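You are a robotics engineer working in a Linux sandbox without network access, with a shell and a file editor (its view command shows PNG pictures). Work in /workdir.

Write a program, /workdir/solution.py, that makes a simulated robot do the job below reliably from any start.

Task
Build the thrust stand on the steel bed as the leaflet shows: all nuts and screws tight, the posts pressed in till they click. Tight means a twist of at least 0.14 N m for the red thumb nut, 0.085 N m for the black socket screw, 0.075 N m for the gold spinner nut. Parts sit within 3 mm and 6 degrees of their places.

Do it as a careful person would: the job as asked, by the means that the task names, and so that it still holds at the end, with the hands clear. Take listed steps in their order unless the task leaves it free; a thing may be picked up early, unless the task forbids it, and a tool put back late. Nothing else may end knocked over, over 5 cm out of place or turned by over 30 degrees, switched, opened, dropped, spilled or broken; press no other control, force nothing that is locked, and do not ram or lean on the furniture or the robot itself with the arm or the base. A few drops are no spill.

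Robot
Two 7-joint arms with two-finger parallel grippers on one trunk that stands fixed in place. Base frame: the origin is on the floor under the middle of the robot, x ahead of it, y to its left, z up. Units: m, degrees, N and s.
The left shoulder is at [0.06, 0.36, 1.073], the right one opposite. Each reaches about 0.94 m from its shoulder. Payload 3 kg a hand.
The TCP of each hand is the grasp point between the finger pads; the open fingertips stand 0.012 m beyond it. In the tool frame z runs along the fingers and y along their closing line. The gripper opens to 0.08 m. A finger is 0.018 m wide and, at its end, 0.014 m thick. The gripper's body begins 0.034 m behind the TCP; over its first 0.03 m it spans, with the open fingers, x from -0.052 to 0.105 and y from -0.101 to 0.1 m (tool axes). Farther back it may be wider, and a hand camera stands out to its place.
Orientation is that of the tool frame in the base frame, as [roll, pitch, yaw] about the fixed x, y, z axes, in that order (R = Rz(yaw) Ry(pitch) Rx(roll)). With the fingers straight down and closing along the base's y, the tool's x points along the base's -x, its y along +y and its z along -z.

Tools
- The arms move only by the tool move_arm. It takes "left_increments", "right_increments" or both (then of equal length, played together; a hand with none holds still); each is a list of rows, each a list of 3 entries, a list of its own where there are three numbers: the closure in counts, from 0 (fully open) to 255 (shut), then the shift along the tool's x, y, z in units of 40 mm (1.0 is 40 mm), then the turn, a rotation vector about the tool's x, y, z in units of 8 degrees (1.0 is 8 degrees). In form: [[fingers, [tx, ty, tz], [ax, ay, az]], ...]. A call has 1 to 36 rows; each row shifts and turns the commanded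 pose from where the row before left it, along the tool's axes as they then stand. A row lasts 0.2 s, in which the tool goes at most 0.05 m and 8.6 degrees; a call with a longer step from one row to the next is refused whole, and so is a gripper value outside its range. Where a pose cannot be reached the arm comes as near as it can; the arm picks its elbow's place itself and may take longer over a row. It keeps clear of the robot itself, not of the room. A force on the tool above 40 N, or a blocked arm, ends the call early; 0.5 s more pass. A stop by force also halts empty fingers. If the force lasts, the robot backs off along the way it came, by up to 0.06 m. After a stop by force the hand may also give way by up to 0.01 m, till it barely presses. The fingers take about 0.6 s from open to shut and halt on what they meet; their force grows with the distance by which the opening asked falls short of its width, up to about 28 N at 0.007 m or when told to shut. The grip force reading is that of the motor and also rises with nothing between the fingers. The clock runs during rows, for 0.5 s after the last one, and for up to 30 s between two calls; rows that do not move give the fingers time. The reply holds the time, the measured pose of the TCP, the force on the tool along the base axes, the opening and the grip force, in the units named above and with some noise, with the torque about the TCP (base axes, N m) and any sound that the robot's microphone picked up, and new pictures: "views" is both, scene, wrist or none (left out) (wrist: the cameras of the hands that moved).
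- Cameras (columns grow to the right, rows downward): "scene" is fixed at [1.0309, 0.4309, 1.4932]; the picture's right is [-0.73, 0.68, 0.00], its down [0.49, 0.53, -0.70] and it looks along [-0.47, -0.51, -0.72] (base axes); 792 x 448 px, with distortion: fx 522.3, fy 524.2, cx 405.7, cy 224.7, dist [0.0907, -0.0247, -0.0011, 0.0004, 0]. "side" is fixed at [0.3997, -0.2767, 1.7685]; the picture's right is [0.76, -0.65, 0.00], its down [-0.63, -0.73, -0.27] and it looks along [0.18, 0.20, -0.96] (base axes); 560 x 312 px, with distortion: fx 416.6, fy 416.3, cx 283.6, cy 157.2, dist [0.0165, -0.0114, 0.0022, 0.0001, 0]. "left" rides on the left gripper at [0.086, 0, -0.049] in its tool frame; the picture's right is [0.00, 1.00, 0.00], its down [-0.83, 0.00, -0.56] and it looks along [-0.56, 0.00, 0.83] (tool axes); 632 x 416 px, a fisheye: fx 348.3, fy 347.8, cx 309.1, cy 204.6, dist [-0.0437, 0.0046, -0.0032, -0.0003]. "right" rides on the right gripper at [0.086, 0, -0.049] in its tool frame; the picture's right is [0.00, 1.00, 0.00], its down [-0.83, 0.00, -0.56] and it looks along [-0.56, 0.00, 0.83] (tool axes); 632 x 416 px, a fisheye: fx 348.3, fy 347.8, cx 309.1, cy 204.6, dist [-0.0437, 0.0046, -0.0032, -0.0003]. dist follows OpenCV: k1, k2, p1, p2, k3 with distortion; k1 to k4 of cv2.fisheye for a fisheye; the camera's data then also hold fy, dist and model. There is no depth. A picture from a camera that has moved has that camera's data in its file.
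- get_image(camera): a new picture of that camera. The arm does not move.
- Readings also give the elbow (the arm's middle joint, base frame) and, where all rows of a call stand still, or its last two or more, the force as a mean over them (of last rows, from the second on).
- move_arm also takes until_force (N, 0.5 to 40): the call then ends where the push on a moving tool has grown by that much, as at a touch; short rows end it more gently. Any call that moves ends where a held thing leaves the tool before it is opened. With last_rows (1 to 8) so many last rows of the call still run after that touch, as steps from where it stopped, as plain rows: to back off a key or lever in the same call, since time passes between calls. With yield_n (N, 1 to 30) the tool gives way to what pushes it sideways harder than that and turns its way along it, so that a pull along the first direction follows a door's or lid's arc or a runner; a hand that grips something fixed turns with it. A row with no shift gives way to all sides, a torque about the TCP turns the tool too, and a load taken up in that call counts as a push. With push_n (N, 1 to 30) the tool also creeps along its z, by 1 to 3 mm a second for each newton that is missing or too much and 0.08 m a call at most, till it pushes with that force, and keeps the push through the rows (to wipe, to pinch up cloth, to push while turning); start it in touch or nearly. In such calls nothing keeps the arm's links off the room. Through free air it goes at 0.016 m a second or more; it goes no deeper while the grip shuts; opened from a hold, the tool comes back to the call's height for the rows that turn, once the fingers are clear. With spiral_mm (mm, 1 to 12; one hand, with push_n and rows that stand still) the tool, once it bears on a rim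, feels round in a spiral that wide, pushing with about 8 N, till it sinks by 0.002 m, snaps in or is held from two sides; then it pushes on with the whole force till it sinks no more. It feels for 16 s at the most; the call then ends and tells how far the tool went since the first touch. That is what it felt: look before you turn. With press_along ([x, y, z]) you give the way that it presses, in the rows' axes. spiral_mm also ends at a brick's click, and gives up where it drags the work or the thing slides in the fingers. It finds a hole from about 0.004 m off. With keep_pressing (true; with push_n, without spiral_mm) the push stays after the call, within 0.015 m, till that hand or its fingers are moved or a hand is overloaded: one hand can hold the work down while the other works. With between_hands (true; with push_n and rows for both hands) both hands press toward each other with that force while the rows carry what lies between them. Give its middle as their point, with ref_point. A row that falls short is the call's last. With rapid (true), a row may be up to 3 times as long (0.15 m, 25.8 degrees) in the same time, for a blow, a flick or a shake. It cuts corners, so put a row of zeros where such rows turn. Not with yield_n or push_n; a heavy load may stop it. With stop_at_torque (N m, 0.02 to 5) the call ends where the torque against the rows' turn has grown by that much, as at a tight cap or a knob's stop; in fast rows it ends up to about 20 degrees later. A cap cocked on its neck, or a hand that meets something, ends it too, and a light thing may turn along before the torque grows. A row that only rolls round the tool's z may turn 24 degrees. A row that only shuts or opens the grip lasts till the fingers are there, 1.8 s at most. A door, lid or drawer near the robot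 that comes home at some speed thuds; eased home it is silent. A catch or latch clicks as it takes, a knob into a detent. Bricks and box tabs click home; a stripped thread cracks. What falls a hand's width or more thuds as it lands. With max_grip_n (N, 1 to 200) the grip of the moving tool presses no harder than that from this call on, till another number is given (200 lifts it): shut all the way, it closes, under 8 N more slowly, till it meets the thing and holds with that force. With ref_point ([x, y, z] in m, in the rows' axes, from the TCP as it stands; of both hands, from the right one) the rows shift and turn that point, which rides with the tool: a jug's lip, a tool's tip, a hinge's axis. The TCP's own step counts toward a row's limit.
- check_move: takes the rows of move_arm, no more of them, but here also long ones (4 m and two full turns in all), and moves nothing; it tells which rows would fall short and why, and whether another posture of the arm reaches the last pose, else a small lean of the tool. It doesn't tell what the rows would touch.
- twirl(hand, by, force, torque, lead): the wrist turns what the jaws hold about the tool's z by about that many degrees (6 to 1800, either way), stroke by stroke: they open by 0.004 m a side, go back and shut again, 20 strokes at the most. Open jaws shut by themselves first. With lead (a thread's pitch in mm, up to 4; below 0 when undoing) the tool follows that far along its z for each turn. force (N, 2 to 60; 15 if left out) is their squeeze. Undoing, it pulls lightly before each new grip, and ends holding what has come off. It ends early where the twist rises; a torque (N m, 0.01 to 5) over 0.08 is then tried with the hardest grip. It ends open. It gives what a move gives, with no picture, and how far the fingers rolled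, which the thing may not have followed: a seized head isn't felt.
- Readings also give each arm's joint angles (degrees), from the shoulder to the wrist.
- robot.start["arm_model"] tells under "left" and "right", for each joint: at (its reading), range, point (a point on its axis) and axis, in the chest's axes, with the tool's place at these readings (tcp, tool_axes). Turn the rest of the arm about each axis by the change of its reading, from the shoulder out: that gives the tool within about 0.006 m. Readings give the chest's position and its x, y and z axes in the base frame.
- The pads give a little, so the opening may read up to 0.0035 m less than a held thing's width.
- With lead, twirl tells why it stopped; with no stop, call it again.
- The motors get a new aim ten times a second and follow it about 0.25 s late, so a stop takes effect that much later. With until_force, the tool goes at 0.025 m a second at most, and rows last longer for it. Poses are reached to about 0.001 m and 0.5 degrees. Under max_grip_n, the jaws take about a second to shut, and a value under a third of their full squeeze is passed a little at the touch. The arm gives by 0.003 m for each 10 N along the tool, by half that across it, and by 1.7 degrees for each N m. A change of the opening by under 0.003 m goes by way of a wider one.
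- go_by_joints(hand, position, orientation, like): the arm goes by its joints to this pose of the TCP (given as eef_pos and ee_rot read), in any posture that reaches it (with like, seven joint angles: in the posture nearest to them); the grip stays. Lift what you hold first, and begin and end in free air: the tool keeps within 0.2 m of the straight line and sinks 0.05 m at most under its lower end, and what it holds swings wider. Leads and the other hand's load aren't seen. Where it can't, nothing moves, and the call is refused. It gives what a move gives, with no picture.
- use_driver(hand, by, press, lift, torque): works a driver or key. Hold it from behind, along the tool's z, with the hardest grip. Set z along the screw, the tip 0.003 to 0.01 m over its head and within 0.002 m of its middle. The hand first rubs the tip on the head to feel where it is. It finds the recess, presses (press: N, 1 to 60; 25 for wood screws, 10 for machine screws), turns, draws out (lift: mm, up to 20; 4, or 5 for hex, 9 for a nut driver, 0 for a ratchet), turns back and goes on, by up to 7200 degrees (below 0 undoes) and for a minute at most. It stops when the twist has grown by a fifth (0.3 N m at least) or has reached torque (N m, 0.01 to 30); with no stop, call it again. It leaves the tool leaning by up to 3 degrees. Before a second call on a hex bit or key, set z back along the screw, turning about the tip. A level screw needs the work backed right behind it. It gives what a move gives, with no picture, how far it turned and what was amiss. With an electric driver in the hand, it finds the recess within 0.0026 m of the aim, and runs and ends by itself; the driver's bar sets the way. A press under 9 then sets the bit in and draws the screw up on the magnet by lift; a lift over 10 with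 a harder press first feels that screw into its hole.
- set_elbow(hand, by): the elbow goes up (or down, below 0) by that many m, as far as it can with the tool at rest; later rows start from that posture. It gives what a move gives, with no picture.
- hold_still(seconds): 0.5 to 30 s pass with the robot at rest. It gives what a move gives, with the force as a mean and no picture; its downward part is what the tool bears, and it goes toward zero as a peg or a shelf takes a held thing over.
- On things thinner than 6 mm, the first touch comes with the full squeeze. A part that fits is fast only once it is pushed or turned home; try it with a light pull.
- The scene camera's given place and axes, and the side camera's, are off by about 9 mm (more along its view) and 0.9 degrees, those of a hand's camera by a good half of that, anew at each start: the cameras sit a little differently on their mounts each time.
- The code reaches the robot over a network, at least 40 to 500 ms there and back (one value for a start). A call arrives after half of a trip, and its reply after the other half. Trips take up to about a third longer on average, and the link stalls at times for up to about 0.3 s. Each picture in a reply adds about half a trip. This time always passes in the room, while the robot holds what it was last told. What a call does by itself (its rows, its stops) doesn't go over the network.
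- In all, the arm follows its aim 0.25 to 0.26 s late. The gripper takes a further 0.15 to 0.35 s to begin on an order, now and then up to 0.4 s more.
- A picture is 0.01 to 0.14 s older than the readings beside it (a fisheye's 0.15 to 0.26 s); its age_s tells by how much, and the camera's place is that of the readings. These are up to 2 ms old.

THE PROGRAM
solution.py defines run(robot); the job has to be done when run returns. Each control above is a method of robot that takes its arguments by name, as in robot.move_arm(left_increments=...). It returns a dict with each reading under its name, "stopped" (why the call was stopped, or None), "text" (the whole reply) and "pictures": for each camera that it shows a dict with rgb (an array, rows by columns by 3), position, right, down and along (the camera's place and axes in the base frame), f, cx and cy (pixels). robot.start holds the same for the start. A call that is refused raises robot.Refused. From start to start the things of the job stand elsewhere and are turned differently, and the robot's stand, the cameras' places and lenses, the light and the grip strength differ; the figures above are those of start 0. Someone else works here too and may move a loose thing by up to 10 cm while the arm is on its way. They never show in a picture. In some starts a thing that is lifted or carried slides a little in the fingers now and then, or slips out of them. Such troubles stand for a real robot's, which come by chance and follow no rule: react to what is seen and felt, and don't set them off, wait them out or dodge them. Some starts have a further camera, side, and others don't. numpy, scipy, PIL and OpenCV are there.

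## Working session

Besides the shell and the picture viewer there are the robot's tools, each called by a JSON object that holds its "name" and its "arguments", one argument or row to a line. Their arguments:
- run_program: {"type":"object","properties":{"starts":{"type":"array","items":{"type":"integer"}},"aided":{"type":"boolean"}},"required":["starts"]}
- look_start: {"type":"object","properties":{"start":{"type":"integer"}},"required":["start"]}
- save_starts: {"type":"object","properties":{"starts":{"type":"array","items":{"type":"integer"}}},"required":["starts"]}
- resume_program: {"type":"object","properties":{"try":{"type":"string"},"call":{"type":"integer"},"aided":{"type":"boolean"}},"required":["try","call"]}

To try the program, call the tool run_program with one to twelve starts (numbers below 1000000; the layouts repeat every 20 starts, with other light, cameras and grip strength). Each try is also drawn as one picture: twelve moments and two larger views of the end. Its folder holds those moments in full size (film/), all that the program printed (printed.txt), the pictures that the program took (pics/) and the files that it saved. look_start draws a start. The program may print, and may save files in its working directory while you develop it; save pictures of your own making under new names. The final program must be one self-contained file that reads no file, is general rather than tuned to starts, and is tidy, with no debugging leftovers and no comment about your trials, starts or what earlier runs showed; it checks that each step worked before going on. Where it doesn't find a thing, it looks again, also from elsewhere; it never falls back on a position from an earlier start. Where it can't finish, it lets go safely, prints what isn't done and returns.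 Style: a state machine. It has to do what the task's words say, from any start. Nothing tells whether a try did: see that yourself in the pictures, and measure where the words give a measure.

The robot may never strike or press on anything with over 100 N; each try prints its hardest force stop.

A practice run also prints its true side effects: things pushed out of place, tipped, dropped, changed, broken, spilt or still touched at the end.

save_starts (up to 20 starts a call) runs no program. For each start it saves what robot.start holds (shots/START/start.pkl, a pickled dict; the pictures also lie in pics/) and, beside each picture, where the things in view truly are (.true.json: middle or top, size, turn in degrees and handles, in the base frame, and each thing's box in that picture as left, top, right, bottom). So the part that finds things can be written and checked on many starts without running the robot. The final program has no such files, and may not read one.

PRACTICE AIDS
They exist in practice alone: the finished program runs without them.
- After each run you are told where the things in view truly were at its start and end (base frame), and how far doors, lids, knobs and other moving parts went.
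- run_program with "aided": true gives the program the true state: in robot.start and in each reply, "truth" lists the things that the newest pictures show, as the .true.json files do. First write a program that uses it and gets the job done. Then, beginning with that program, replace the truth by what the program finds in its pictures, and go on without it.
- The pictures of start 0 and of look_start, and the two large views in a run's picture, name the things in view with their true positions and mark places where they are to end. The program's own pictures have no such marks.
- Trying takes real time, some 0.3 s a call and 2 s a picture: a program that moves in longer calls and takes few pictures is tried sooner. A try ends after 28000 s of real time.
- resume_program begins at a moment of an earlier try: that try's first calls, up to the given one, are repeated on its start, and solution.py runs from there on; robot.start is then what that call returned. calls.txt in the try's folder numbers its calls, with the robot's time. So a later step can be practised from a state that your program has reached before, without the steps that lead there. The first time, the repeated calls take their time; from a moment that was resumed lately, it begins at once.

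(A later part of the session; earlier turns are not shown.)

{"name": "run_program", "arguments": {
  "starts": [200,201,202,203,204,205,206,209,210,211,213,214],
  "aided": false
}}

```text
start 200: the program ran to its end; ended at 3330 s after 851 calls; force stops 0; side effects: none; picture: runs/021_start200/film.png
truly, at the start (base frame, m): brass spacer block middle [0.529, 0.207, 0.746], turned -75.0 degrees; load cell middle [0.584, -0.138, 0.753], turned -59.0 degrees; mounted motor middle [0.581, -0.286, 0.764], turned -44.0 degrees; pink propeller middle [0.778, -0.377, 0.757], turned -78.0 degrees; guard ring middle [0.822, 0.13, 0.748], turned 157.0 degrees; red thumb nut middle [0.617, -0.019, 0.747], turned -48.0 degrees; red thumb nut middle [0.583, 0.076, 0.747], turned 55.0 degrees; black socket screw middle [0.579, -0.375, 0.749], turned -90.0 degrees; black socket screw middle [0.61, -0.385, 0.749], turned -87.0 degrees; guard post middle [0.64, 0.135, 0.784], turned -90.0 degrees; guard post middle [0.64, 0.09, 0.784], turned -90.0 degrees; guard post middle [0.64, 0.045, 0.784], turned -90.0 degrees; gold spinner nut middle [0.703, -0.36, 0.751], turned -129.0 degrees; blue hex driver middle [0.658, -0.427, 0.815], turned -90.0 degrees; boxed receiver middle [0.663, 0.32, 0.748], turned -170.0 degrees; teal mailer right inner wall middle [0.631, 0.415, 0.741], turned to -0.0 degrees (shut 90.0, open 0.0)
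truly, at the end (base frame, m): brass spacer block middle [0.737, -0.07, 0.756], turned -90.0 degrees; load cell middle [0.738, -0.122, 0.775], turned -90.0 degrees; mounted motor middle [0.738, -0.175, 0.8], turned -90.0 degrees; pink propeller middle [0.739, -0.175, 0.814], turned 89.0 degrees; guard ring middle [0.732, -0.173, 0.814], turned 150.0 degrees; red thumb nut middle [0.738, -0.046, 0.791], turned -85.0 degrees; red thumb nut middle [0.737, -0.093, 0.791], turned 18.0 degrees; black socket screw middle [0.738, -0.152, 0.787], turned 150.0 degrees; black socket screw middle [0.738, -0.2, 0.787], turned -107.0 degrees; guard post middle [0.669, -0.136, 0.78], turned -113.0 degrees; guard post middle [0.806, -0.136, 0.78], turned 172.0 degrees; guard post middle [0.737, -0.254, 0.78], turned 23.0 degrees; gold spinner nut middle [0.738, -0.175, 0.83], turned 73.0 degrees; blue hex driver middle [0.658, -0.427, 0.815], turned -90.0 degrees
truly, parts that move: teal mailer right inner wall turns from 90 (shut) to 0 (open) degrees: -0 at the start, -0 to -0 on the way, -0 at the end; teal mailer right wall top turns from 90 (shut) to 0 (open) degrees: -0 at the start, -0 to -0 on the way, -0 at the end
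Setback: the fingers did not get the thumb nut.
Setback: the driver has not turned the screw.
Setback: the propeller is not seen at its place.
Setback: the propeller can't be found.
Setback: the propeller can't be found.
Setback: the propeller can't be found.
The thrust stand is built.

start 201: the program ran to its end; ended at 1877 s after 688 calls; force stops 0; side effects: none; picture: runs/021_start201/film.png
truly, at the start (base frame, m): brass spacer block middle [0.457, 0.052, 0.746], turned 97.0 degrees; load cell middle [0.47, -0.129, 0.753], turned 95.0 degrees; mounted motor middle [0.471, -0.32, 0.764], turned 42.0 degrees; pink propeller middle [0.678, -0.377, 0.757], turned -78.0 degrees; guard ring middle [0.664, 0.164, 0.748], turned 5.0 degrees; red thumb nut middle [0.754, 0.008, 0.747], turned 48.0 degrees; red thumb nut middle [0.632, 0.041, 0.747], turned 24.0 degrees; black socket screw middle [0.517, -0.505, 0.749], turned 45.0 degrees; black socket screw middle [0.771, -0.265, 0.749], turned 125.0 degrees; guard post middle [0.54, 0.135, 0.784], turned -90.0 degrees; guard post middle [0.54, 0.09, 0.784], turned -90.0 degrees; guard post middle [0.54, 0.045, 0.784], turned -90.0 degrees; gold spinner nut middle [0.41, -0.25, 0.751], turned -141.0 degrees; blue hex driver middle [0.558, -0.427, 0.815], turned -90.0 degrees; steel bed middle [0.638, -0.145, 0.768], turned -90.0 degrees; boxed receiver middle [0.563, 0.32, 0.748], turned -170.0 degrees
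truly, at the end (base frame, m): brass spacer block middle [0.636, -0.069, 0.756], turned 91.0 degrees; load cell middle [0.637, -0.121, 0.775], turned -89.0 degrees; mounted motor middle [0.637, -0.175, 0.8], turned 91.0 degrees; pink propeller middle [0.637, -0.175, 0.814], turned -90.0 degrees; guard ring middle [0.642, -0.172, 0.814], turned 30.0 degrees; red thumb nut middle [0.636, -0.093, 0.791], turned 18.0 degrees; red thumb nut middle [0.636, -0.046, 0.791], turned -10.0 degrees; black socket screw middle [0.637, -0.151, 0.787], turned -155.0 degrees; guard post middle [0.568, -0.136, 0.78], turned -143.0 degrees; guard post middle [0.704, -0.135, 0.78], turned -127.0 degrees; guard post middle [0.637, -0.254, 0.78], turned -75.0 degrees; gold spinner nut middle [0.637, -0.175, 0.83], turned 61.0 degrees; blue hex driver middle [0.558, -0.427, 0.815], turned -90.0 degrees; teal mailer front wall middle [0.458, 0.59, 0.741], turned to 0.0 degrees (shut 90.0, open 0.0); teal mailer left front ear middle [0.46, 0.689, 0.741], turned to -0.0 degrees (shut 90.0, open 0.0)
truly, parts that move: teal mailer right inner wall turns from 90 (shut) to 0 (open) degrees: -0 at the start, -0 to -0 on the way, -0 at the end; teal mailer front wall turns from 90 (shut) to 0 (open) degrees: 0 at the start, 0 to 0 on the way, 0 at the end; teal mailer right wall top turns from 90 (shut) to 0 (open) degrees: -0 at the start, -0 to -0 on the way, -0 at the end; teal mailer left front ear turns from 90 (shut) to 0 (open) degrees: -0 at the start, -0 to -0 on the way, -0 at the end; teal mailer right outer wall turns from 90 (shut) to 0 (open) degrees: -0 at the start, -0 to -0 on the way, -0 at the end
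Setback: the fingers did not get the thumb nut.
Setback: the guard ring has slipped out of the fingers.
The thrust stand is built.

start 202: the program ran to its end; ended at 1621 s after 549 calls; force stops 0; side effects: none; picture: runs/021_start202/film.png
truly, at the start (base frame, m): brass spacer block middle [0.502, -0.104, 0.746], turned -23.0 degrees; load cell middle [0.44, -0.326, 0.753], turned -78.0 degrees; mounted motor middle [0.612, -0.427, 0.764], turned 99.0 degrees; pink propeller middle [0.678, -0.477, 0.757], turned -78.0 degrees; guard ring middle [0.679, 0.019, 0.748], turned 145.0 degrees; red thumb nut middle [0.435, 0.085, 0.747], turned -79.0 degrees; red thumb nut middle [0.454, 0.022, 0.747], turned 8.0 degrees; black socket screw middle [0.756, -0.514, 0.749], turned -147.0 degrees; black socket screw middle [0.747, -0.129, 0.749], turned -96.0 degrees; guard post middle [0.54, 0.035, 0.784], turned -90.0 degrees; guard post middle [0.54, -0.01, 0.784], turned -90.0 degrees; guard post middle [0.54, -0.055, 0.784], turned -90.0 degrees; gold spinner nut middle [0.526, -0.366, 0.751], turned 128.0 degrees; blue hex driver middle [0.558, -0.527, 0.815], turned -90.0 degrees; boxed receiver middle [0.563, 0.22, 0.748], turned -170.0 degrees; teal mailer right inner wall middle [0.531, 0.315, 0.741], turned to -0.0 degrees (shut 90.0, open 0.0)
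truly, at the end (base frame, m): brass spacer block middle [0.637, -0.17, 0.756], turned -90.0 degrees; load cell middle [0.636, -0.222, 0.775], turned -90.0 degrees; mounted motor middle [0.636, -0.275, 0.8], turned 90.0 degrees; pink propeller middle [0.636, -0.275, 0.814], turned -91.0 degrees; guard ring middle [0.63, -0.273, 0.814], turned 150.0 degrees; red thumb nut middle [0.636, -0.146, 0.791], turned -132.0 degrees; red thumb nut middle [0.636, -0.193, 0.791], turned -44.0 degrees; black socket screw middle [0.636, -0.299, 0.787], turned 48.0 degrees; guard post middle [0.568, -0.235, 0.78], turned -91.0 degrees; guard post middle [0.704, -0.236, 0.78], turned -128.0 degrees; guard post middle [0.635, -0.354, 0.78], turned -89.0 degrees; gold spinner nut middle [0.636, -0.275, 0.83], turned -36.0 degrees; blue hex driver middle [0.558, -0.527, 0.815], turned -90.0 degrees; steel bed middle [0.636, -0.245, 0.768], turned -90.0 degrees; teal mailer left front ear middle [0.46, 0.589, 0.741], turned to -0.0 degrees (shut 90.0, open 0.0)
truly, parts that move: teal mailer right inner wall turns from 90 (shut) to 0 (open) degrees: -0 at the start, -0 to -0 on the way, -0 at the end; teal mailer left front ear turns from 90 (shut) to 0 (open) degrees: -0 at the start, -0 to -0 on the way, -0 at the end; teal mailer right wall top turns from 90 (shut) to 0 (open) degrees: -0 at the start, -0 to -0 on the way, -0 at the end
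The thrust stand is built.

start 203: the program ran to its end; ended at 2139 s after 619 calls; force stops 0; side effects: none; picture: runs/021_start203/film.png
truly, at the start (base frame, m): brass spacer block middle [0.497, -0.118, 0.746], turned -100.0 degrees; load cell middle [0.533, -0.266, 0.753], turned -89.0 degrees; mounted motor middle [0.503, -0.46, 0.764], turned 95.0 degrees; pink propeller middle [0.728, -0.427, 0.757], turned -78.0 degrees; guard ring middle [0.739, 0.103, 0.748], turned -21.0 degrees; red thumb nut middle [0.525, 0.035, 0.747], turned -83.0 degrees; red thumb nut middle [0.601, 0.166, 0.747], turned -74.0 degrees; black socket screw middle [0.527, -0.05, 0.749], turned 43.0 degrees; black socket screw middle [0.458, -0.364, 0.749], turned -142.0 degrees; guard post middle [0.59, 0.085, 0.784], turned -90.0 degrees; guard post middle [0.59, 0.04, 0.784], turned -90.0 degrees; guard post middle [0.59, -0.005, 0.784], turned -90.0 degrees; gold spinner nut middle [0.466, -0.232, 0.751], turned 28.0 degrees; blue hex driver middle [0.608, -0.477, 0.815], turned -90.0 degrees; boxed receiver middle [0.613, 0.27, 0.748], turned -170.0 degrees; teal mailer right inner wall middle [0.581, 0.365, 0.741], turned to -0.0 degrees (shut 90.0, open 0.0)
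truly, at the end (base frame, m): brass spacer block middle [0.687, -0.119, 0.756], turned -90.0 degrees; load cell middle [0.689, -0.171, 0.775], turned -89.0 degrees; mounted motor middle [0.69, -0.225, 0.8], turned 91.0 degrees; pink propeller middle [0.69, -0.225, 0.814], turned -89.0 degrees; guard ring middle [0.687, -0.232, 0.814], turned -90.0 degrees; red thumb nut middle [0.687, -0.143, 0.791], turned -97.0 degrees; red thumb nut middle [0.687, -0.096, 0.791], turned -124.0 degrees; black socket screw middle [0.69, -0.249, 0.787], turned -143.0 degrees; black socket screw middle [0.689, -0.201, 0.787], turned 106.0 degrees; guard post middle [0.619, -0.185, 0.78], turned -143.0 degrees; guard post middle [0.756, -0.185, 0.78], turned -120.0 degrees; guard post middle [0.687, -0.304, 0.78], turned -45.0 degrees; gold spinner nut middle [0.69, -0.225, 0.83], turned -166.0 degrees; blue hex driver middle [0.608, -0.477, 0.815], turned -90.0 degrees
truly, parts that move: teal mailer right inner wall turns from 90 (shut) to 0 (open) degrees: -0 at the start, -0 to -0 on the way, -0 at the end; teal mailer right wall top turns from 90 (shut) to 0 (open) degrees: -0 at the start, -0 to -0 on the way, -0 at the end
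Setback: the spacer has slipped out of the fingers.
The thrust stand is built.

start 204: the program ran to its end; ended at 1995 s after 563 calls; force stops 0; side effects: none; picture: runs/021_start204/film.png
truly, at the start (base frame, m): brass spacer block middle [0.55, 0.114, 0.746], turned -76.0 degrees; load cell middle [0.506, -0.199, 0.753], turned -104.0 degrees; mounted motor middle [0.473, -0.511, 0.764], turned 62.0 degrees; pink propeller middle [0.728, -0.477, 0.757], turned -78.0 degrees; guard ring middle [0.783, 0.073, 0.748], turned -10.0 degrees; red thumb nut middle [0.658, -0.061, 0.747], turned 138.0 degrees; red thumb nut middle [0.502, 0.01, 0.747], turned 121.0 degrees; black socket screw middle [0.677, -0.443, 0.749], turned -141.0 degrees; black socket screw middle [0.797, -0.528, 0.749], turned -6.0 degrees; guard post middle [0.59, 0.035, 0.784], turned -90.0 degrees; guard post middle [0.59, -0.01, 0.784], turned -90.0 degrees; guard post middle [0.59, -0.055, 0.784], turned -90.0 degrees; gold spinner nut middle [0.557, -0.33, 0.751], turned 96.0 degrees; blue hex driver middle [0.608, -0.527, 0.815], turned -90.0 degrees; steel bed middle [0.688, -0.244, 0.768], turned -90.0 degrees; boxed receiver middle [0.613, 0.22, 0.748], turned -170.0 degrees
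truly, at the end (base frame, m): brass spacer block middle [0.686, -0.17, 0.756], turned -90.0 degrees; load cell middle [0.686, -0.221, 0.775], turned -90.0 degrees; mounted motor middle [0.687, -0.274, 0.8], turned 90.0 degrees; pink propeller middle [0.687, -0.274, 0.814], turned -90.0 degrees; guard ring middle [0.686, -0.281, 0.814], turned -90.0 degrees; red thumb nut middle [0.685, -0.146, 0.791], turned 99.0 degrees; red thumb nut middle [0.686, -0.193, 0.791], turned 72.0 degrees; black socket screw middle [0.687, -0.298, 0.787], turned 30.0 degrees; black socket screw middle [0.687, -0.25, 0.787], turned -169.0 degrees; guard post middle [0.617, -0.235, 0.78], turned -121.0 degrees; guard post middle [0.754, -0.235, 0.78], turned -82.0 degrees; guard post middle [0.686, -0.354, 0.78], turned 180.0 degrees; gold spinner nut middle [0.687, -0.274, 0.83], turned -80.0 degrees; blue hex driver middle [0.608, -0.527, 0.815], turned -90.0 degrees; steel bed middle [0.686, -0.244, 0.768], turned -90.0 degrees
truly, parts that move: teal mailer right inner wall turns from 90 (shut) to 0 (open) degrees: -0 at the start, -0 to -0 on the way, -0 at the end; teal mailer right wall top turns from 90 (shut) to 0 (open) degrees: -0 at the start, -0 to -0 on the way, -0 at the end
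The thrust stand is built.

start 205: the program ran to its end; ended at 1958 s after 589 calls; force stops 0; side effects: none; picture: runs/021_start205/film.png
truly, at the start (base frame, m): brass spacer block middle [0.555, 0.032, 0.746], turned -121.0 degrees; load cell middle [0.441, -0.157, 0.753], turned 73.0 degrees; mounted motor middle [0.45, -0.489, 0.764], turned -160.0 degrees; pink propeller middle [0.628, -0.377, 0.757], turned -78.0 degrees; guard ring middle [0.768, 0.138, 0.748], turned -116.0 degrees; red thumb nut middle [0.392, -0.298, 0.747], turned 21.0 degrees; red thumb nut middle [0.388, 0.097, 0.747], turned -21.0 degrees; black socket screw middle [0.419, -0.422, 0.749], turned 37.0 degrees; black socket screw middle [0.701, -0.235, 0.749], turned 18.0 degrees; guard post middle [0.49, 0.135, 0.784], turned -90.0 degrees; guard post middle [0.49, 0.09, 0.784], turned -90.0 degrees; guard post middle [0.49, 0.045, 0.784], turned -90.0 degrees; gold spinner nut middle [0.376, -0.234, 0.751], turned -143.0 degrees; blue hex driver middle [0.508, -0.427, 0.815], turned -90.0 degrees; steel bed middle [0.588, -0.145, 0.768], turned -90.0 degrees; boxed receiver middle [0.513, 0.32, 0.748], turned -170.0 degrees
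truly, at the end (base frame, m): brass spacer block middle [0.587, -0.069, 0.756], turned -90.0 degrees; load cell middle [0.587, -0.122, 0.775], turned -90.0 degrees; mounted motor middle [0.587, -0.176, 0.8], turned -90.0 degrees; pink propeller middle [0.587, -0.175, 0.814], turned -90.0 degrees; guard ring middle [0.586, -0.182, 0.814], turned -90.0 degrees; red thumb nut middle [0.587, -0.046, 0.791], turned 18.0 degrees; red thumb nut middle [0.587, -0.093, 0.791], turned -67.0 degrees; black socket screw middle [0.588, -0.2, 0.787], turned 156.0 degrees; black socket screw middle [0.588, -0.152, 0.787], turned -36.0 degrees; guard post middle [0.518, -0.136, 0.78], turned -120.0 degrees; guard post middle [0.655, -0.136, 0.78], turned -82.0 degrees; guard post middle [0.587, -0.255, 0.78], turned 165.0 degrees; gold spinner nut middle [0.587, -0.176, 0.83], turned 51.0 degrees; blue hex driver middle [0.508, -0.427, 0.816], turned -90.0 degrees; teal mailer front wall middle [0.408, 0.59, 0.741], turned to 0.0 degrees (shut 90.0, open 0.0); steel bed middle [0.587, -0.145, 0.768], turned -90.0 degrees
truly, parts that move: teal mailer front wall turns from 90 (shut) to 0 (open) degrees: 0 at the start, 0 to 0 on the way, 0 at the end; teal mailer right inner wall turns from 90 (shut) to 0 (open) degrees: -0 at the start, -0 to -0 on the way, -0 at the end; teal mailer left front ear turns from 90 (shut) to 0 (open) degrees: -0 at the start, -0 to -0 on the way, -0 at the end
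The thrust stand is built.

start 206: the program ran to its end; ended at 2005 s after 649 calls; force stops 0; side effects: none; picture: runs/021_start206/film.png
truly, at the start (base frame, m): brass spacer block middle [0.45, 0.116, 0.746], turned 141.0 degrees; load cell middle [0.423, -0.16, 0.753], turned -91.0 degrees; mounted motor middle [0.481, -0.285, 0.764], turned -179.0 degrees; pink propeller middle [0.678, -0.377, 0.757], turned -78.0 degrees; guard ring middle [0.658, 0.192, 0.748], turned -168.0 degrees; red thumb nut middle [0.496, -0.099, 0.747], turned -82.0 degrees; red thumb nut middle [0.411, 0.221, 0.747], turned 39.0 degrees; black socket screw middle [0.426, -0.344, 0.749], turned 62.0 degrees; black socket screw middle [0.792, -0.28, 0.749], turned -40.0 degrees; guard post middle [0.54, 0.135, 0.784], turned -90.0 degrees; guard post middle [0.54, 0.09, 0.784], turned -90.0 degrees; guard post middle [0.54, 0.045, 0.784], turned -90.0 degrees; gold spinner nut middle [0.831, -0.382, 0.751], turned 167.0 degrees; boxed receiver middle [0.563, 0.32, 0.748], turned -170.0 degrees; blue hex driver middle [0.558, -0.427, 0.815], turned -90.0 degrees; teal mailer right inner wall middle [0.531, 0.415, 0.741], turned to -0.0 degrees (shut 90.0, open 0.0)
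truly, at the end (base frame, m): brass spacer block middle [0.637, -0.069, 0.756], turned -89.0 degrees; load cell middle [0.637, -0.121, 0.775], turned -89.0 degrees; mounted motor middle [0.638, -0.174, 0.8], turned -89.0 degrees; pink propeller middle [0.638, -0.174, 0.814], turned 90.0 degrees; guard ring middle [0.631, -0.172, 0.814], turned 150.0 degrees; red thumb nut middle [0.637, -0.093, 0.791], turned -122.0 degrees; red thumb nut middle [0.636, -0.046, 0.791], turned -18.0 degrees; black socket screw middle [0.638, -0.151, 0.787], turned -46.0 degrees; black socket screw middle [0.638, -0.199, 0.787], turned -180.0 degrees; guard post middle [0.568, -0.136, 0.78], turned -120.0 degrees; guard post middle [0.705, -0.135, 0.78], turned -82.0 degrees; guard post middle [0.637, -0.254, 0.78], turned -173.0 degrees; gold spinner nut middle [0.638, -0.174, 0.83], turned 5.0 degrees; blue hex driver middle [0.558, -0.427, 0.815], turned -90.0 degrees; teal mailer front wall middle [0.458, 0.59, 0.741], turned to 0.0 degrees (shut 90.0, open 0.0); teal mailer left front ear middle [0.46, 0.689, 0.741], turned to -0.0 degrees (shut 90.0, open 0.0)
truly, parts that move: teal mailer right inner wall turns from 90 (shut) to 0 (open) degrees: -0 at the start, -0 to -0 on the way, -0 at the end; teal mailer front wall turns from 90 (shut) to 0 (open) degrees: 0 at the start, 0 to 0 on the way, 0 at the end; teal mailer right wall top turns from 90 (shut) to 0 (open) degrees: -0 at the start, -0 to -0 on the way, -0 at the end; teal mailer left front ear turns from 90 (shut) to 0 (open) degrees: -0 at the start, -0 to -0 on the way, -0 at the end
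Setback: the fingers did not get the thumb nut.
The thrust stand is built.

start 209: the program ran to its end; ended at 1932 s after 672 calls; force stops 0; side effects: none; picture: runs/021_start209/film.png
truly, at the start (base frame, m): brass spacer block middle [0.384, -0.004, 0.746], turned 62.0 degrees; load cell middle [0.459, -0.194, 0.753], turned 92.0 degrees; mounted motor middle [0.423, -0.35, 0.764], turned -178.0 degrees; pink propeller middle [0.628, -0.377, 0.757], turned -78.0 degrees; guard ring middle [0.663, 0.077, 0.748], turned 5.0 degrees; red thumb nut middle [0.428, 0.175, 0.747], turned -78.0 degrees; red thumb nut middle [0.377, 0.091, 0.747], turned 12.0 degrees; black socket screw middle [0.801, -0.41, 0.749], turned -171.0 degrees; black socket screw middle [0.463, -0.395, 0.749], turned -161.0 degrees; guard post middle [0.49, 0.135, 0.784], turned -90.0 degrees; guard post middle [0.49, 0.09, 0.784], turned -90.0 degrees; guard post middle [0.49, 0.045, 0.784], turned -90.0 degrees; gold spinner nut middle [0.564, -0.387, 0.751], turned 104.0 degrees; blue hex driver middle [0.508, -0.427, 0.815], turned -90.0 degrees; steel bed middle [0.588, -0.145, 0.768], turned -90.0 degrees; boxed receiver middle [0.513, 0.32, 0.748], turned -170.0 degrees
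truly, at the end (base frame, m): brass spacer block middle [0.585, -0.07, 0.756], turned 90.0 degrees; load cell middle [0.586, -0.122, 0.775], turned -90.0 degrees; mounted motor middle [0.587, -0.176, 0.8], turned -90.0 degrees; pink propeller middle [0.587, -0.176, 0.814], turned 90.0 degrees; guard ring middle [0.591, -0.173, 0.814], turned 30.0 degrees; red thumb nut middle [0.586, -0.047, 0.791], turned -125.0 degrees; red thumb nut middle [0.586, -0.094, 0.791], turned -33.0 degrees; black socket screw middle [0.586, -0.152, 0.787], turned 42.0 degrees; black socket screw middle [0.587, -0.2, 0.787], turned 179.0 degrees; guard post middle [0.517, -0.136, 0.78], turned -105.0 degrees; guard post middle [0.654, -0.136, 0.78], turned -134.0 degrees; guard post middle [0.586, -0.255, 0.78], turned -82.0 degrees; gold spinner nut middle [0.587, -0.176, 0.83], turned 127.0 degrees; blue hex driver middle [0.507, -0.427, 0.815], turned -90.0 degrees; teal mailer front wall middle [0.408, 0.59, 0.741], turned to 0.0 degrees (shut 90.0, open 0.0); steel bed middle [0.586, -0.145, 0.768], turned -90.0 degrees
truly, parts that move: teal mailer front wall turns from 90 (shut) to 0 (open) degrees: 0 at the start, 0 to 0 on the way, 0 at the end; teal mailer right inner wall turns from 90 (shut) to 0 (open) degrees: -0 at the start, -0 to -0 on the way, -0 at the end; teal mailer right wall top turns from 90 (shut) to 0 (open) degrees: -0 at the start, -0 to -0 on the way, -0 at the end
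Setback: the motor is no longer where it was.
Setback: the propeller is not seen at its place.
The thrust stand is built.

start 210: the program ran to its end; ended at 3410 s after 829 calls; force stops 1, the hardest at 40 N; side effects: none; picture: runs/021_start210/film.png
truly, at the start (base frame, m): brass spacer block middle [0.555, 0.22, 0.746], turned -172.0 degrees; load cell middle [0.371, -0.211, 0.753], turned -118.0 degrees; mounted motor middle [0.521, -0.445, 0.764], turned -86.0 degrees; pink propeller middle [0.578, -0.377, 0.757], turned -78.0 degrees; guard ring middle [0.554, 0.105, 0.748], turned 2.0 degrees; red thumb nut middle [0.408, -0.048, 0.747], turned 53.0 degrees; red thumb nut middle [0.35, 0.079, 0.747], turned -57.0 degrees; black socket screw middle [0.351, -0.421, 0.749], turned -47.0 degrees; black socket screw middle [0.664, -0.301, 0.749], turned -173.0 degrees; guard post middle [0.44, 0.135, 0.784], turned -90.0 degrees; guard post middle [0.44, 0.09, 0.784], turned -90.0 degrees; guard post middle [0.44, 0.045, 0.784], turned -90.0 degrees; gold spinner nut middle [0.372, -0.364, 0.751], turned 144.0 degrees; blue hex driver middle [0.458, -0.427, 0.815], turned -90.0 degrees; steel bed middle [0.538, -0.144, 0.768], turned -90.0 degrees; boxed receiver middle [0.463, 0.32, 0.748], turned -170.0 degrees
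truly, at the end (base frame, m): brass spacer block middle [0.538, -0.07, 0.756], turned 90.0 degrees; load cell middle [0.538, -0.122, 0.775], turned -90.0 degrees; mounted motor middle [0.539, -0.176, 0.8], turned -89.0 degrees; pink propeller middle [0.578, -0.377, 0.757], turned -78.0 degrees; guard ring middle [0.554, 0.105, 0.748], turned 2.0 degrees; red thumb nut middle [0.538, -0.093, 0.791], turned 5.0 degrees; red thumb nut middle [0.538, -0.046, 0.791], turned -107.0 degrees; black socket screw middle [0.538, -0.151, 0.787], turned 64.0 degrees; black socket screw middle [0.543, -0.2, 0.793], turned -155.0 degrees; guard post middle [0.44, 0.135, 0.784], turned -90.0 degrees; guard post middle [0.44, 0.09, 0.784], turned -90.0 degrees; guard post middle [0.44, 0.045, 0.784], turned -90.0 degrees; gold spinner nut middle [0.372, -0.364, 0.751], turned 144.0 degrees; blue hex driver middle [0.458, -0.427, 0.815], turned -90.0 degrees; teal mailer front wall middle [0.358, 0.59, 0.741], turned to 0.0 degrees (shut 90.0, open 0.0); steel bed middle [0.538, -0.145, 0.768], turned -90.0 degrees
truly, parts that move: teal mailer front wall turns from 90 (shut) to 0 (open) degrees: 0 at the start, 0 to 0 on the way, 0 at the end; teal mailer right inner wall turns from 90 (shut) to 0 (open) degrees: -0 at the start, -0 to -0 on the way, -0 at the end; teal mailer right wall top turns from 90 (shut) to 0 (open) degrees: -0 at the start, -0 to -0 on the way, -0 at the end
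Setback: the screw is no longer where it was.
Setback: the screw is no longer in its hole.
Setback: the screw can't be found.
Setback: the screw is no longer in its hole.
Setback: the screw can't be found.
Setback: the screw can't be found.
Setback: the screw can't be found.
Setback: the screw can't be found.
Not done: screw, driver, propeller, spinner nut, post, post, post, guard ring.

start 211: the program ran to its end; ended at 1750 s after 582 calls; force stops 0; side effects: none; picture: runs/021_start211/film.png
truly, at the start (base frame, m): brass spacer block middle [0.396, -0.057, 0.746], turned -111.0 degrees; load cell middle [0.33, -0.17, 0.753], turned 81.0 degrees; mounted motor middle [0.342, -0.37, 0.764], turned -121.0 degrees; pink propeller middle [0.578, -0.377, 0.757], turned -78.0 degrees; guard ring middle [0.573, 0.118, 0.748], turned 16.0 degrees; red thumb nut middle [0.423, -0.182, 0.747], turned -84.0 degrees; red thumb nut middle [0.381, 0.057, 0.747], turned 19.0 degrees; black socket screw middle [0.515, -0.422, 0.749], turned -112.0 degrees; black socket screw middle [0.409, -0.34, 0.749], turned 85.0 degrees; guard post middle [0.44, 0.135, 0.784], turned -90.0 degrees; guard post middle [0.44, 0.09, 0.784], turned -90.0 degrees; guard post middle [0.44, 0.045, 0.784], turned -90.0 degrees; gold spinner nut middle [0.63, -0.32, 0.751], turned 87.0 degrees; blue hex driver middle [0.458, -0.427, 0.815], turned -90.0 degrees; steel bed middle [0.538, -0.145, 0.768], turned -90.0 degrees; boxed receiver middle [0.463, 0.32, 0.748], turned -170.0 degrees
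truly, at the end (base frame, m): brass spacer block middle [0.536, -0.069, 0.756], turned -90.0 degrees; load cell middle [0.536, -0.121, 0.775], turned -90.0 degrees; mounted motor middle [0.537, -0.174, 0.8], turned -90.0 degrees; pink propeller middle [0.537, -0.174, 0.814], turned -90.0 degrees; guard ring middle [0.542, -0.172, 0.814], turned 30.0 degrees; red thumb nut middle [0.536, -0.046, 0.791], turned -95.0 degrees; red thumb nut middle [0.536, -0.093, 0.791], turned -33.0 degrees; black socket screw middle [0.537, -0.199, 0.787], turned 14.0 degrees; black socket screw middle [0.537, -0.151, 0.787], turned -4.0 degrees; guard post middle [0.468, -0.136, 0.78], turned -112.0 degrees; guard post middle [0.605, -0.135, 0.78], turned -82.0 degrees; guard post middle [0.537, -0.254, 0.78], turned -112.0 degrees; gold spinner nut middle [0.537, -0.174, 0.83], turned -57.0 degrees; blue hex driver middle [0.458, -0.427, 0.815], turned -90.0 degrees; teal mailer front wall middle [0.358, 0.59, 0.741], turned to 0.0 degrees (shut 90.0, open 0.0); teal mailer left front ear middle [0.36, 0.689, 0.741], turned to -0.0 degrees (shut 90.0, open 0.0)
truly, parts that move: teal mailer right inner wall turns from 90 (shut) to 0 (open) degrees: -0 at the start, -0 to -0 on the way, -0 at the end; teal mailer front wall turns from 90 (shut) to 0 (open) degrees: 0 at the start, 0 to 0 on the way, 0 at the end; teal mailer right wall top turns from 90 (shut) to 0 (open) degrees: -0 at the start, -0 to -0 on the way, -0 at the end; teal mailer left front ear turns from 90 (shut) to 0 (open) degrees: -0 at the start, -0 to -0 on the way, -0 at the end
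The thrust stand is built.

start 213: the program ran to its end; ended at 2561 s after 718 calls; force stops 0; side effects: none; picture: runs/021_start213/film.png
truly, at the start (base frame, m): brass spacer block middle [0.419, -0.013, 0.746], turned 122.0 degrees; load cell middle [0.372, -0.162, 0.753], turned -87.0 degrees; mounted motor middle [0.451, -0.256, 0.764], turned -24.0 degrees; pink propeller middle [0.628, -0.377, 0.757], turned -78.0 degrees; guard ring middle [0.61, 0.119, 0.748], turned 8.0 degrees; red thumb nut middle [0.423, -0.093, 0.747], turned 81.0 degrees; red thumb nut middle [0.389, 0.089, 0.747], turned 115.0 degrees; black socket screw middle [0.561, -0.42, 0.749], turned -63.0 degrees; black socket screw middle [0.497, -0.51, 0.749], turned -19.0 degrees; guard post middle [0.49, 0.135, 0.784], turned -90.0 degrees; guard post middle [0.49, 0.09, 0.784], turned -90.0 degrees; guard post middle [0.49, 0.045, 0.784], turned -90.0 degrees; gold spinner nut middle [0.443, -0.142, 0.751], turned 46.0 degrees; blue hex driver middle [0.508, -0.427, 0.815], turned -90.0 degrees; steel bed middle [0.588, -0.145, 0.768], turned -90.0 degrees; leaflet middle [0.853, -0.173, 0.873], turned -92.0 degrees
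truly, at the end (base frame, m): brass spacer block middle [0.586, -0.07, 0.756], turned 90.0 degrees; load cell middle [0.586, -0.122, 0.775], turned -90.0 degrees; mounted motor middle [0.586, -0.176, 0.8], turned -90.0 degrees; pink propeller middle [0.628, -0.377, 0.757], turned -78.0 degrees; guard ring middle [0.61, 0.119, 0.748], turned 8.0 degrees; red thumb nut middle [0.586, -0.093, 0.791], turned 61.0 degrees; red thumb nut middle [0.585, -0.046, 0.791], turned 67.0 degrees; black socket screw middle [0.582, -0.196, 0.793], turned 53.0 degrees; black socket screw middle [0.586, -0.151, 0.792], turned -9.0 degrees; guard post middle [0.49, 0.135, 0.784], turned -90.0 degrees; guard post middle [0.49, 0.09, 0.784], turned -90.0 degrees; guard post middle [0.49, 0.045, 0.784], turned -90.0 degrees; gold spinner nut middle [0.443, -0.142, 0.751], turned 46.0 degrees; blue hex driver middle [0.523, -0.329, 0.765], turned -19.0 degrees; teal mailer front wall middle [0.408, 0.59, 0.741], turned to 0.0 degrees (shut 90.0, open 0.0); teal mailer left front ear middle [0.41, 0.689, 0.741], turned to -0.0 degrees (shut 90.0, open 0.0)
truly, parts that move: teal mailer right inner wall turns from 90 (shut) to 0 (open) degrees: -0 at the start, -0 to -0 on the way, -0 at the end; teal mailer front wall turns from 90 (shut) to 0 (open) degrees: 0 at the start, 0 to 0 on the way, 0 at the end; teal mailer right wall top turns from 90 (shut) to 0 (open) degrees: -0 at the start, -0 to -0 on the way, -0 at the end; teal mailer left front ear turns from 90 (shut) to 0 (open) degrees: -0 at the start, -0 to -0 on the way, -0 at the end
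Setback: the fingers met something on their way to the spacer.
Setback: the screw has slipped out of the fingers.
Setback: the driver has slipped out of the fingers.
Setback: the driver can't be found.
Setback: the driver is not seen at its place.
Setback: the fingers met something on their way to the driver.
Setback: the fingers met something on their way to the driver.
Setback: the driver is no longer where it was.
Setback: the driver can't be found.
Setback: the driver can't be found.
Not done: screw, screw, driver, propeller, spinner nut, post, post, post, guard ring.

start 214: the program ran to its end; ended at 1828 s after 575 calls; force stops 0; side effects: none; picture: runs/021_start214/film.png
truly, at the start (base frame, m): brass spacer block middle [0.456, 0.147, 0.746], turned 8.0 degrees; load cell middle [0.452, -0.239, 0.753], turned -107.0 degrees; mounted motor middle [0.375, -0.168, 0.764], turned -74.0 degrees; pink propeller middle [0.628, -0.427, 0.757], turned -78.0 degrees; guard ring middle [0.606, 0.028, 0.748], turned 4.0 degrees; red thumb nut middle [0.429, -0.118, 0.747], turned -26.0 degrees; red thumb nut middle [0.591, 0.141, 0.747], turned 153.0 degrees; black socket screw middle [0.675, -0.347, 0.749], turned -10.0 degrees; black socket screw middle [0.701, -0.192, 0.749], turned -63.0 degrees; guard post middle [0.49, 0.085, 0.784], turned -90.0 degrees; guard post middle [0.49, 0.04, 0.784], turned -90.0 degrees; guard post middle [0.49, -0.005, 0.784], turned -90.0 degrees; gold spinner nut middle [0.708, -0.424, 0.751], turned -161.0 degrees; blue hex driver middle [0.508, -0.477, 0.815], turned -90.0 degrees; boxed receiver middle [0.513, 0.27, 0.748], turned -170.0 degrees; steel bed middle [0.588, -0.194, 0.768], turned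 -90.0 degrees
truly, at the end (base frame, m): brass spacer block middle [0.587, -0.119, 0.756], turned -90.0 degrees; load cell middle [0.587, -0.171, 0.775], turned -90.0 degrees; mounted motor middle [0.587, -0.224, 0.8], turned -90.0 degrees; pink propeller middle [0.587, -0.224, 0.814], turned -91.0 degrees; guard ring middle [0.592, -0.221, 0.814], turned 30.0 degrees; red thumb nut middle [0.587, -0.096, 0.791], turned -43.0 degrees; red thumb nut middle [0.587, -0.143, 0.791], turned 108.0 degrees; black socket screw middle [0.588, -0.248, 0.787], turned 159.0 degrees; black socket screw middle [0.587, -0.2, 0.787], turned -152.0 degrees; guard post middle [0.518, -0.185, 0.78], turned -111.0 degrees; guard post middle [0.655, -0.185, 0.78], turned -82.0 degrees; guard post middle [0.587, -0.304, 0.78], turned -120.0 degrees; gold spinner nut middle [0.587, -0.224, 0.83], turned 41.0 degrees; blue hex driver middle [0.508, -0.477, 0.815], turned -90.0 degrees; steel bed middle [0.587, -0.194, 0.768], turned -90.0 degrees; teal mailer left front ear middle [0.41, 0.639, 0.741], turned to -0.0 degrees (shut 90.0, open 0.0)
truly, parts that move: teal mailer left front ear turns from 90 (shut) to 0 (open) degrees: -0 at the start, -0 to -0 on the way, -0 at the end; teal mailer right inner wall turns from 90 (shut) to 0 (open) degrees: -0 at the start, -0 to -0 on the way, -0 at the end; teal mailer right wall top turns from 90 (shut) to 0 (open) degrees: -0 at the start, -0 to -0 on the way, -0 at the end
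The thrust stand is built.
```

```bash
cd /workdir; cp solution.py dev/old/v19/solution_plain.py; ls runs/021_start210; ls runs/021_start210/pics | head -5; ls runs/021_start210/pics | wc -l; head -5 runs/021_start210/calls.txt; cat runs/021_start210/pics/$(ls runs/021_start210/pics | grep json | sed -n 10p)
```

```text
calls.txt
film
film.png
pics
printed.txt
solution.py
000_left.json
000_left.png
000_right.json
000_right.png
000_scene.json
466
1 5.5 s move_arm
2 8.3 s move_arm
3 9.3 s move_arm
4 14.0 s move_arm
5 15.1 s move_arm
{"position": [0.5151, -0.1466, 1.0137], "right": [-0.0026, 1.0, -0.0014], "down": [0.9111, 0.0029, 0.4123], "along": [0.4123, -0.0002, -0.9111], "f": 348.3, "cx": 309.1, "cy": 204.6, "fy": 347.8, "dist": [-0.0437, 0.0046, -0.0032, -0.0003], "model": "fisheye", "age_s": 0.241}
```

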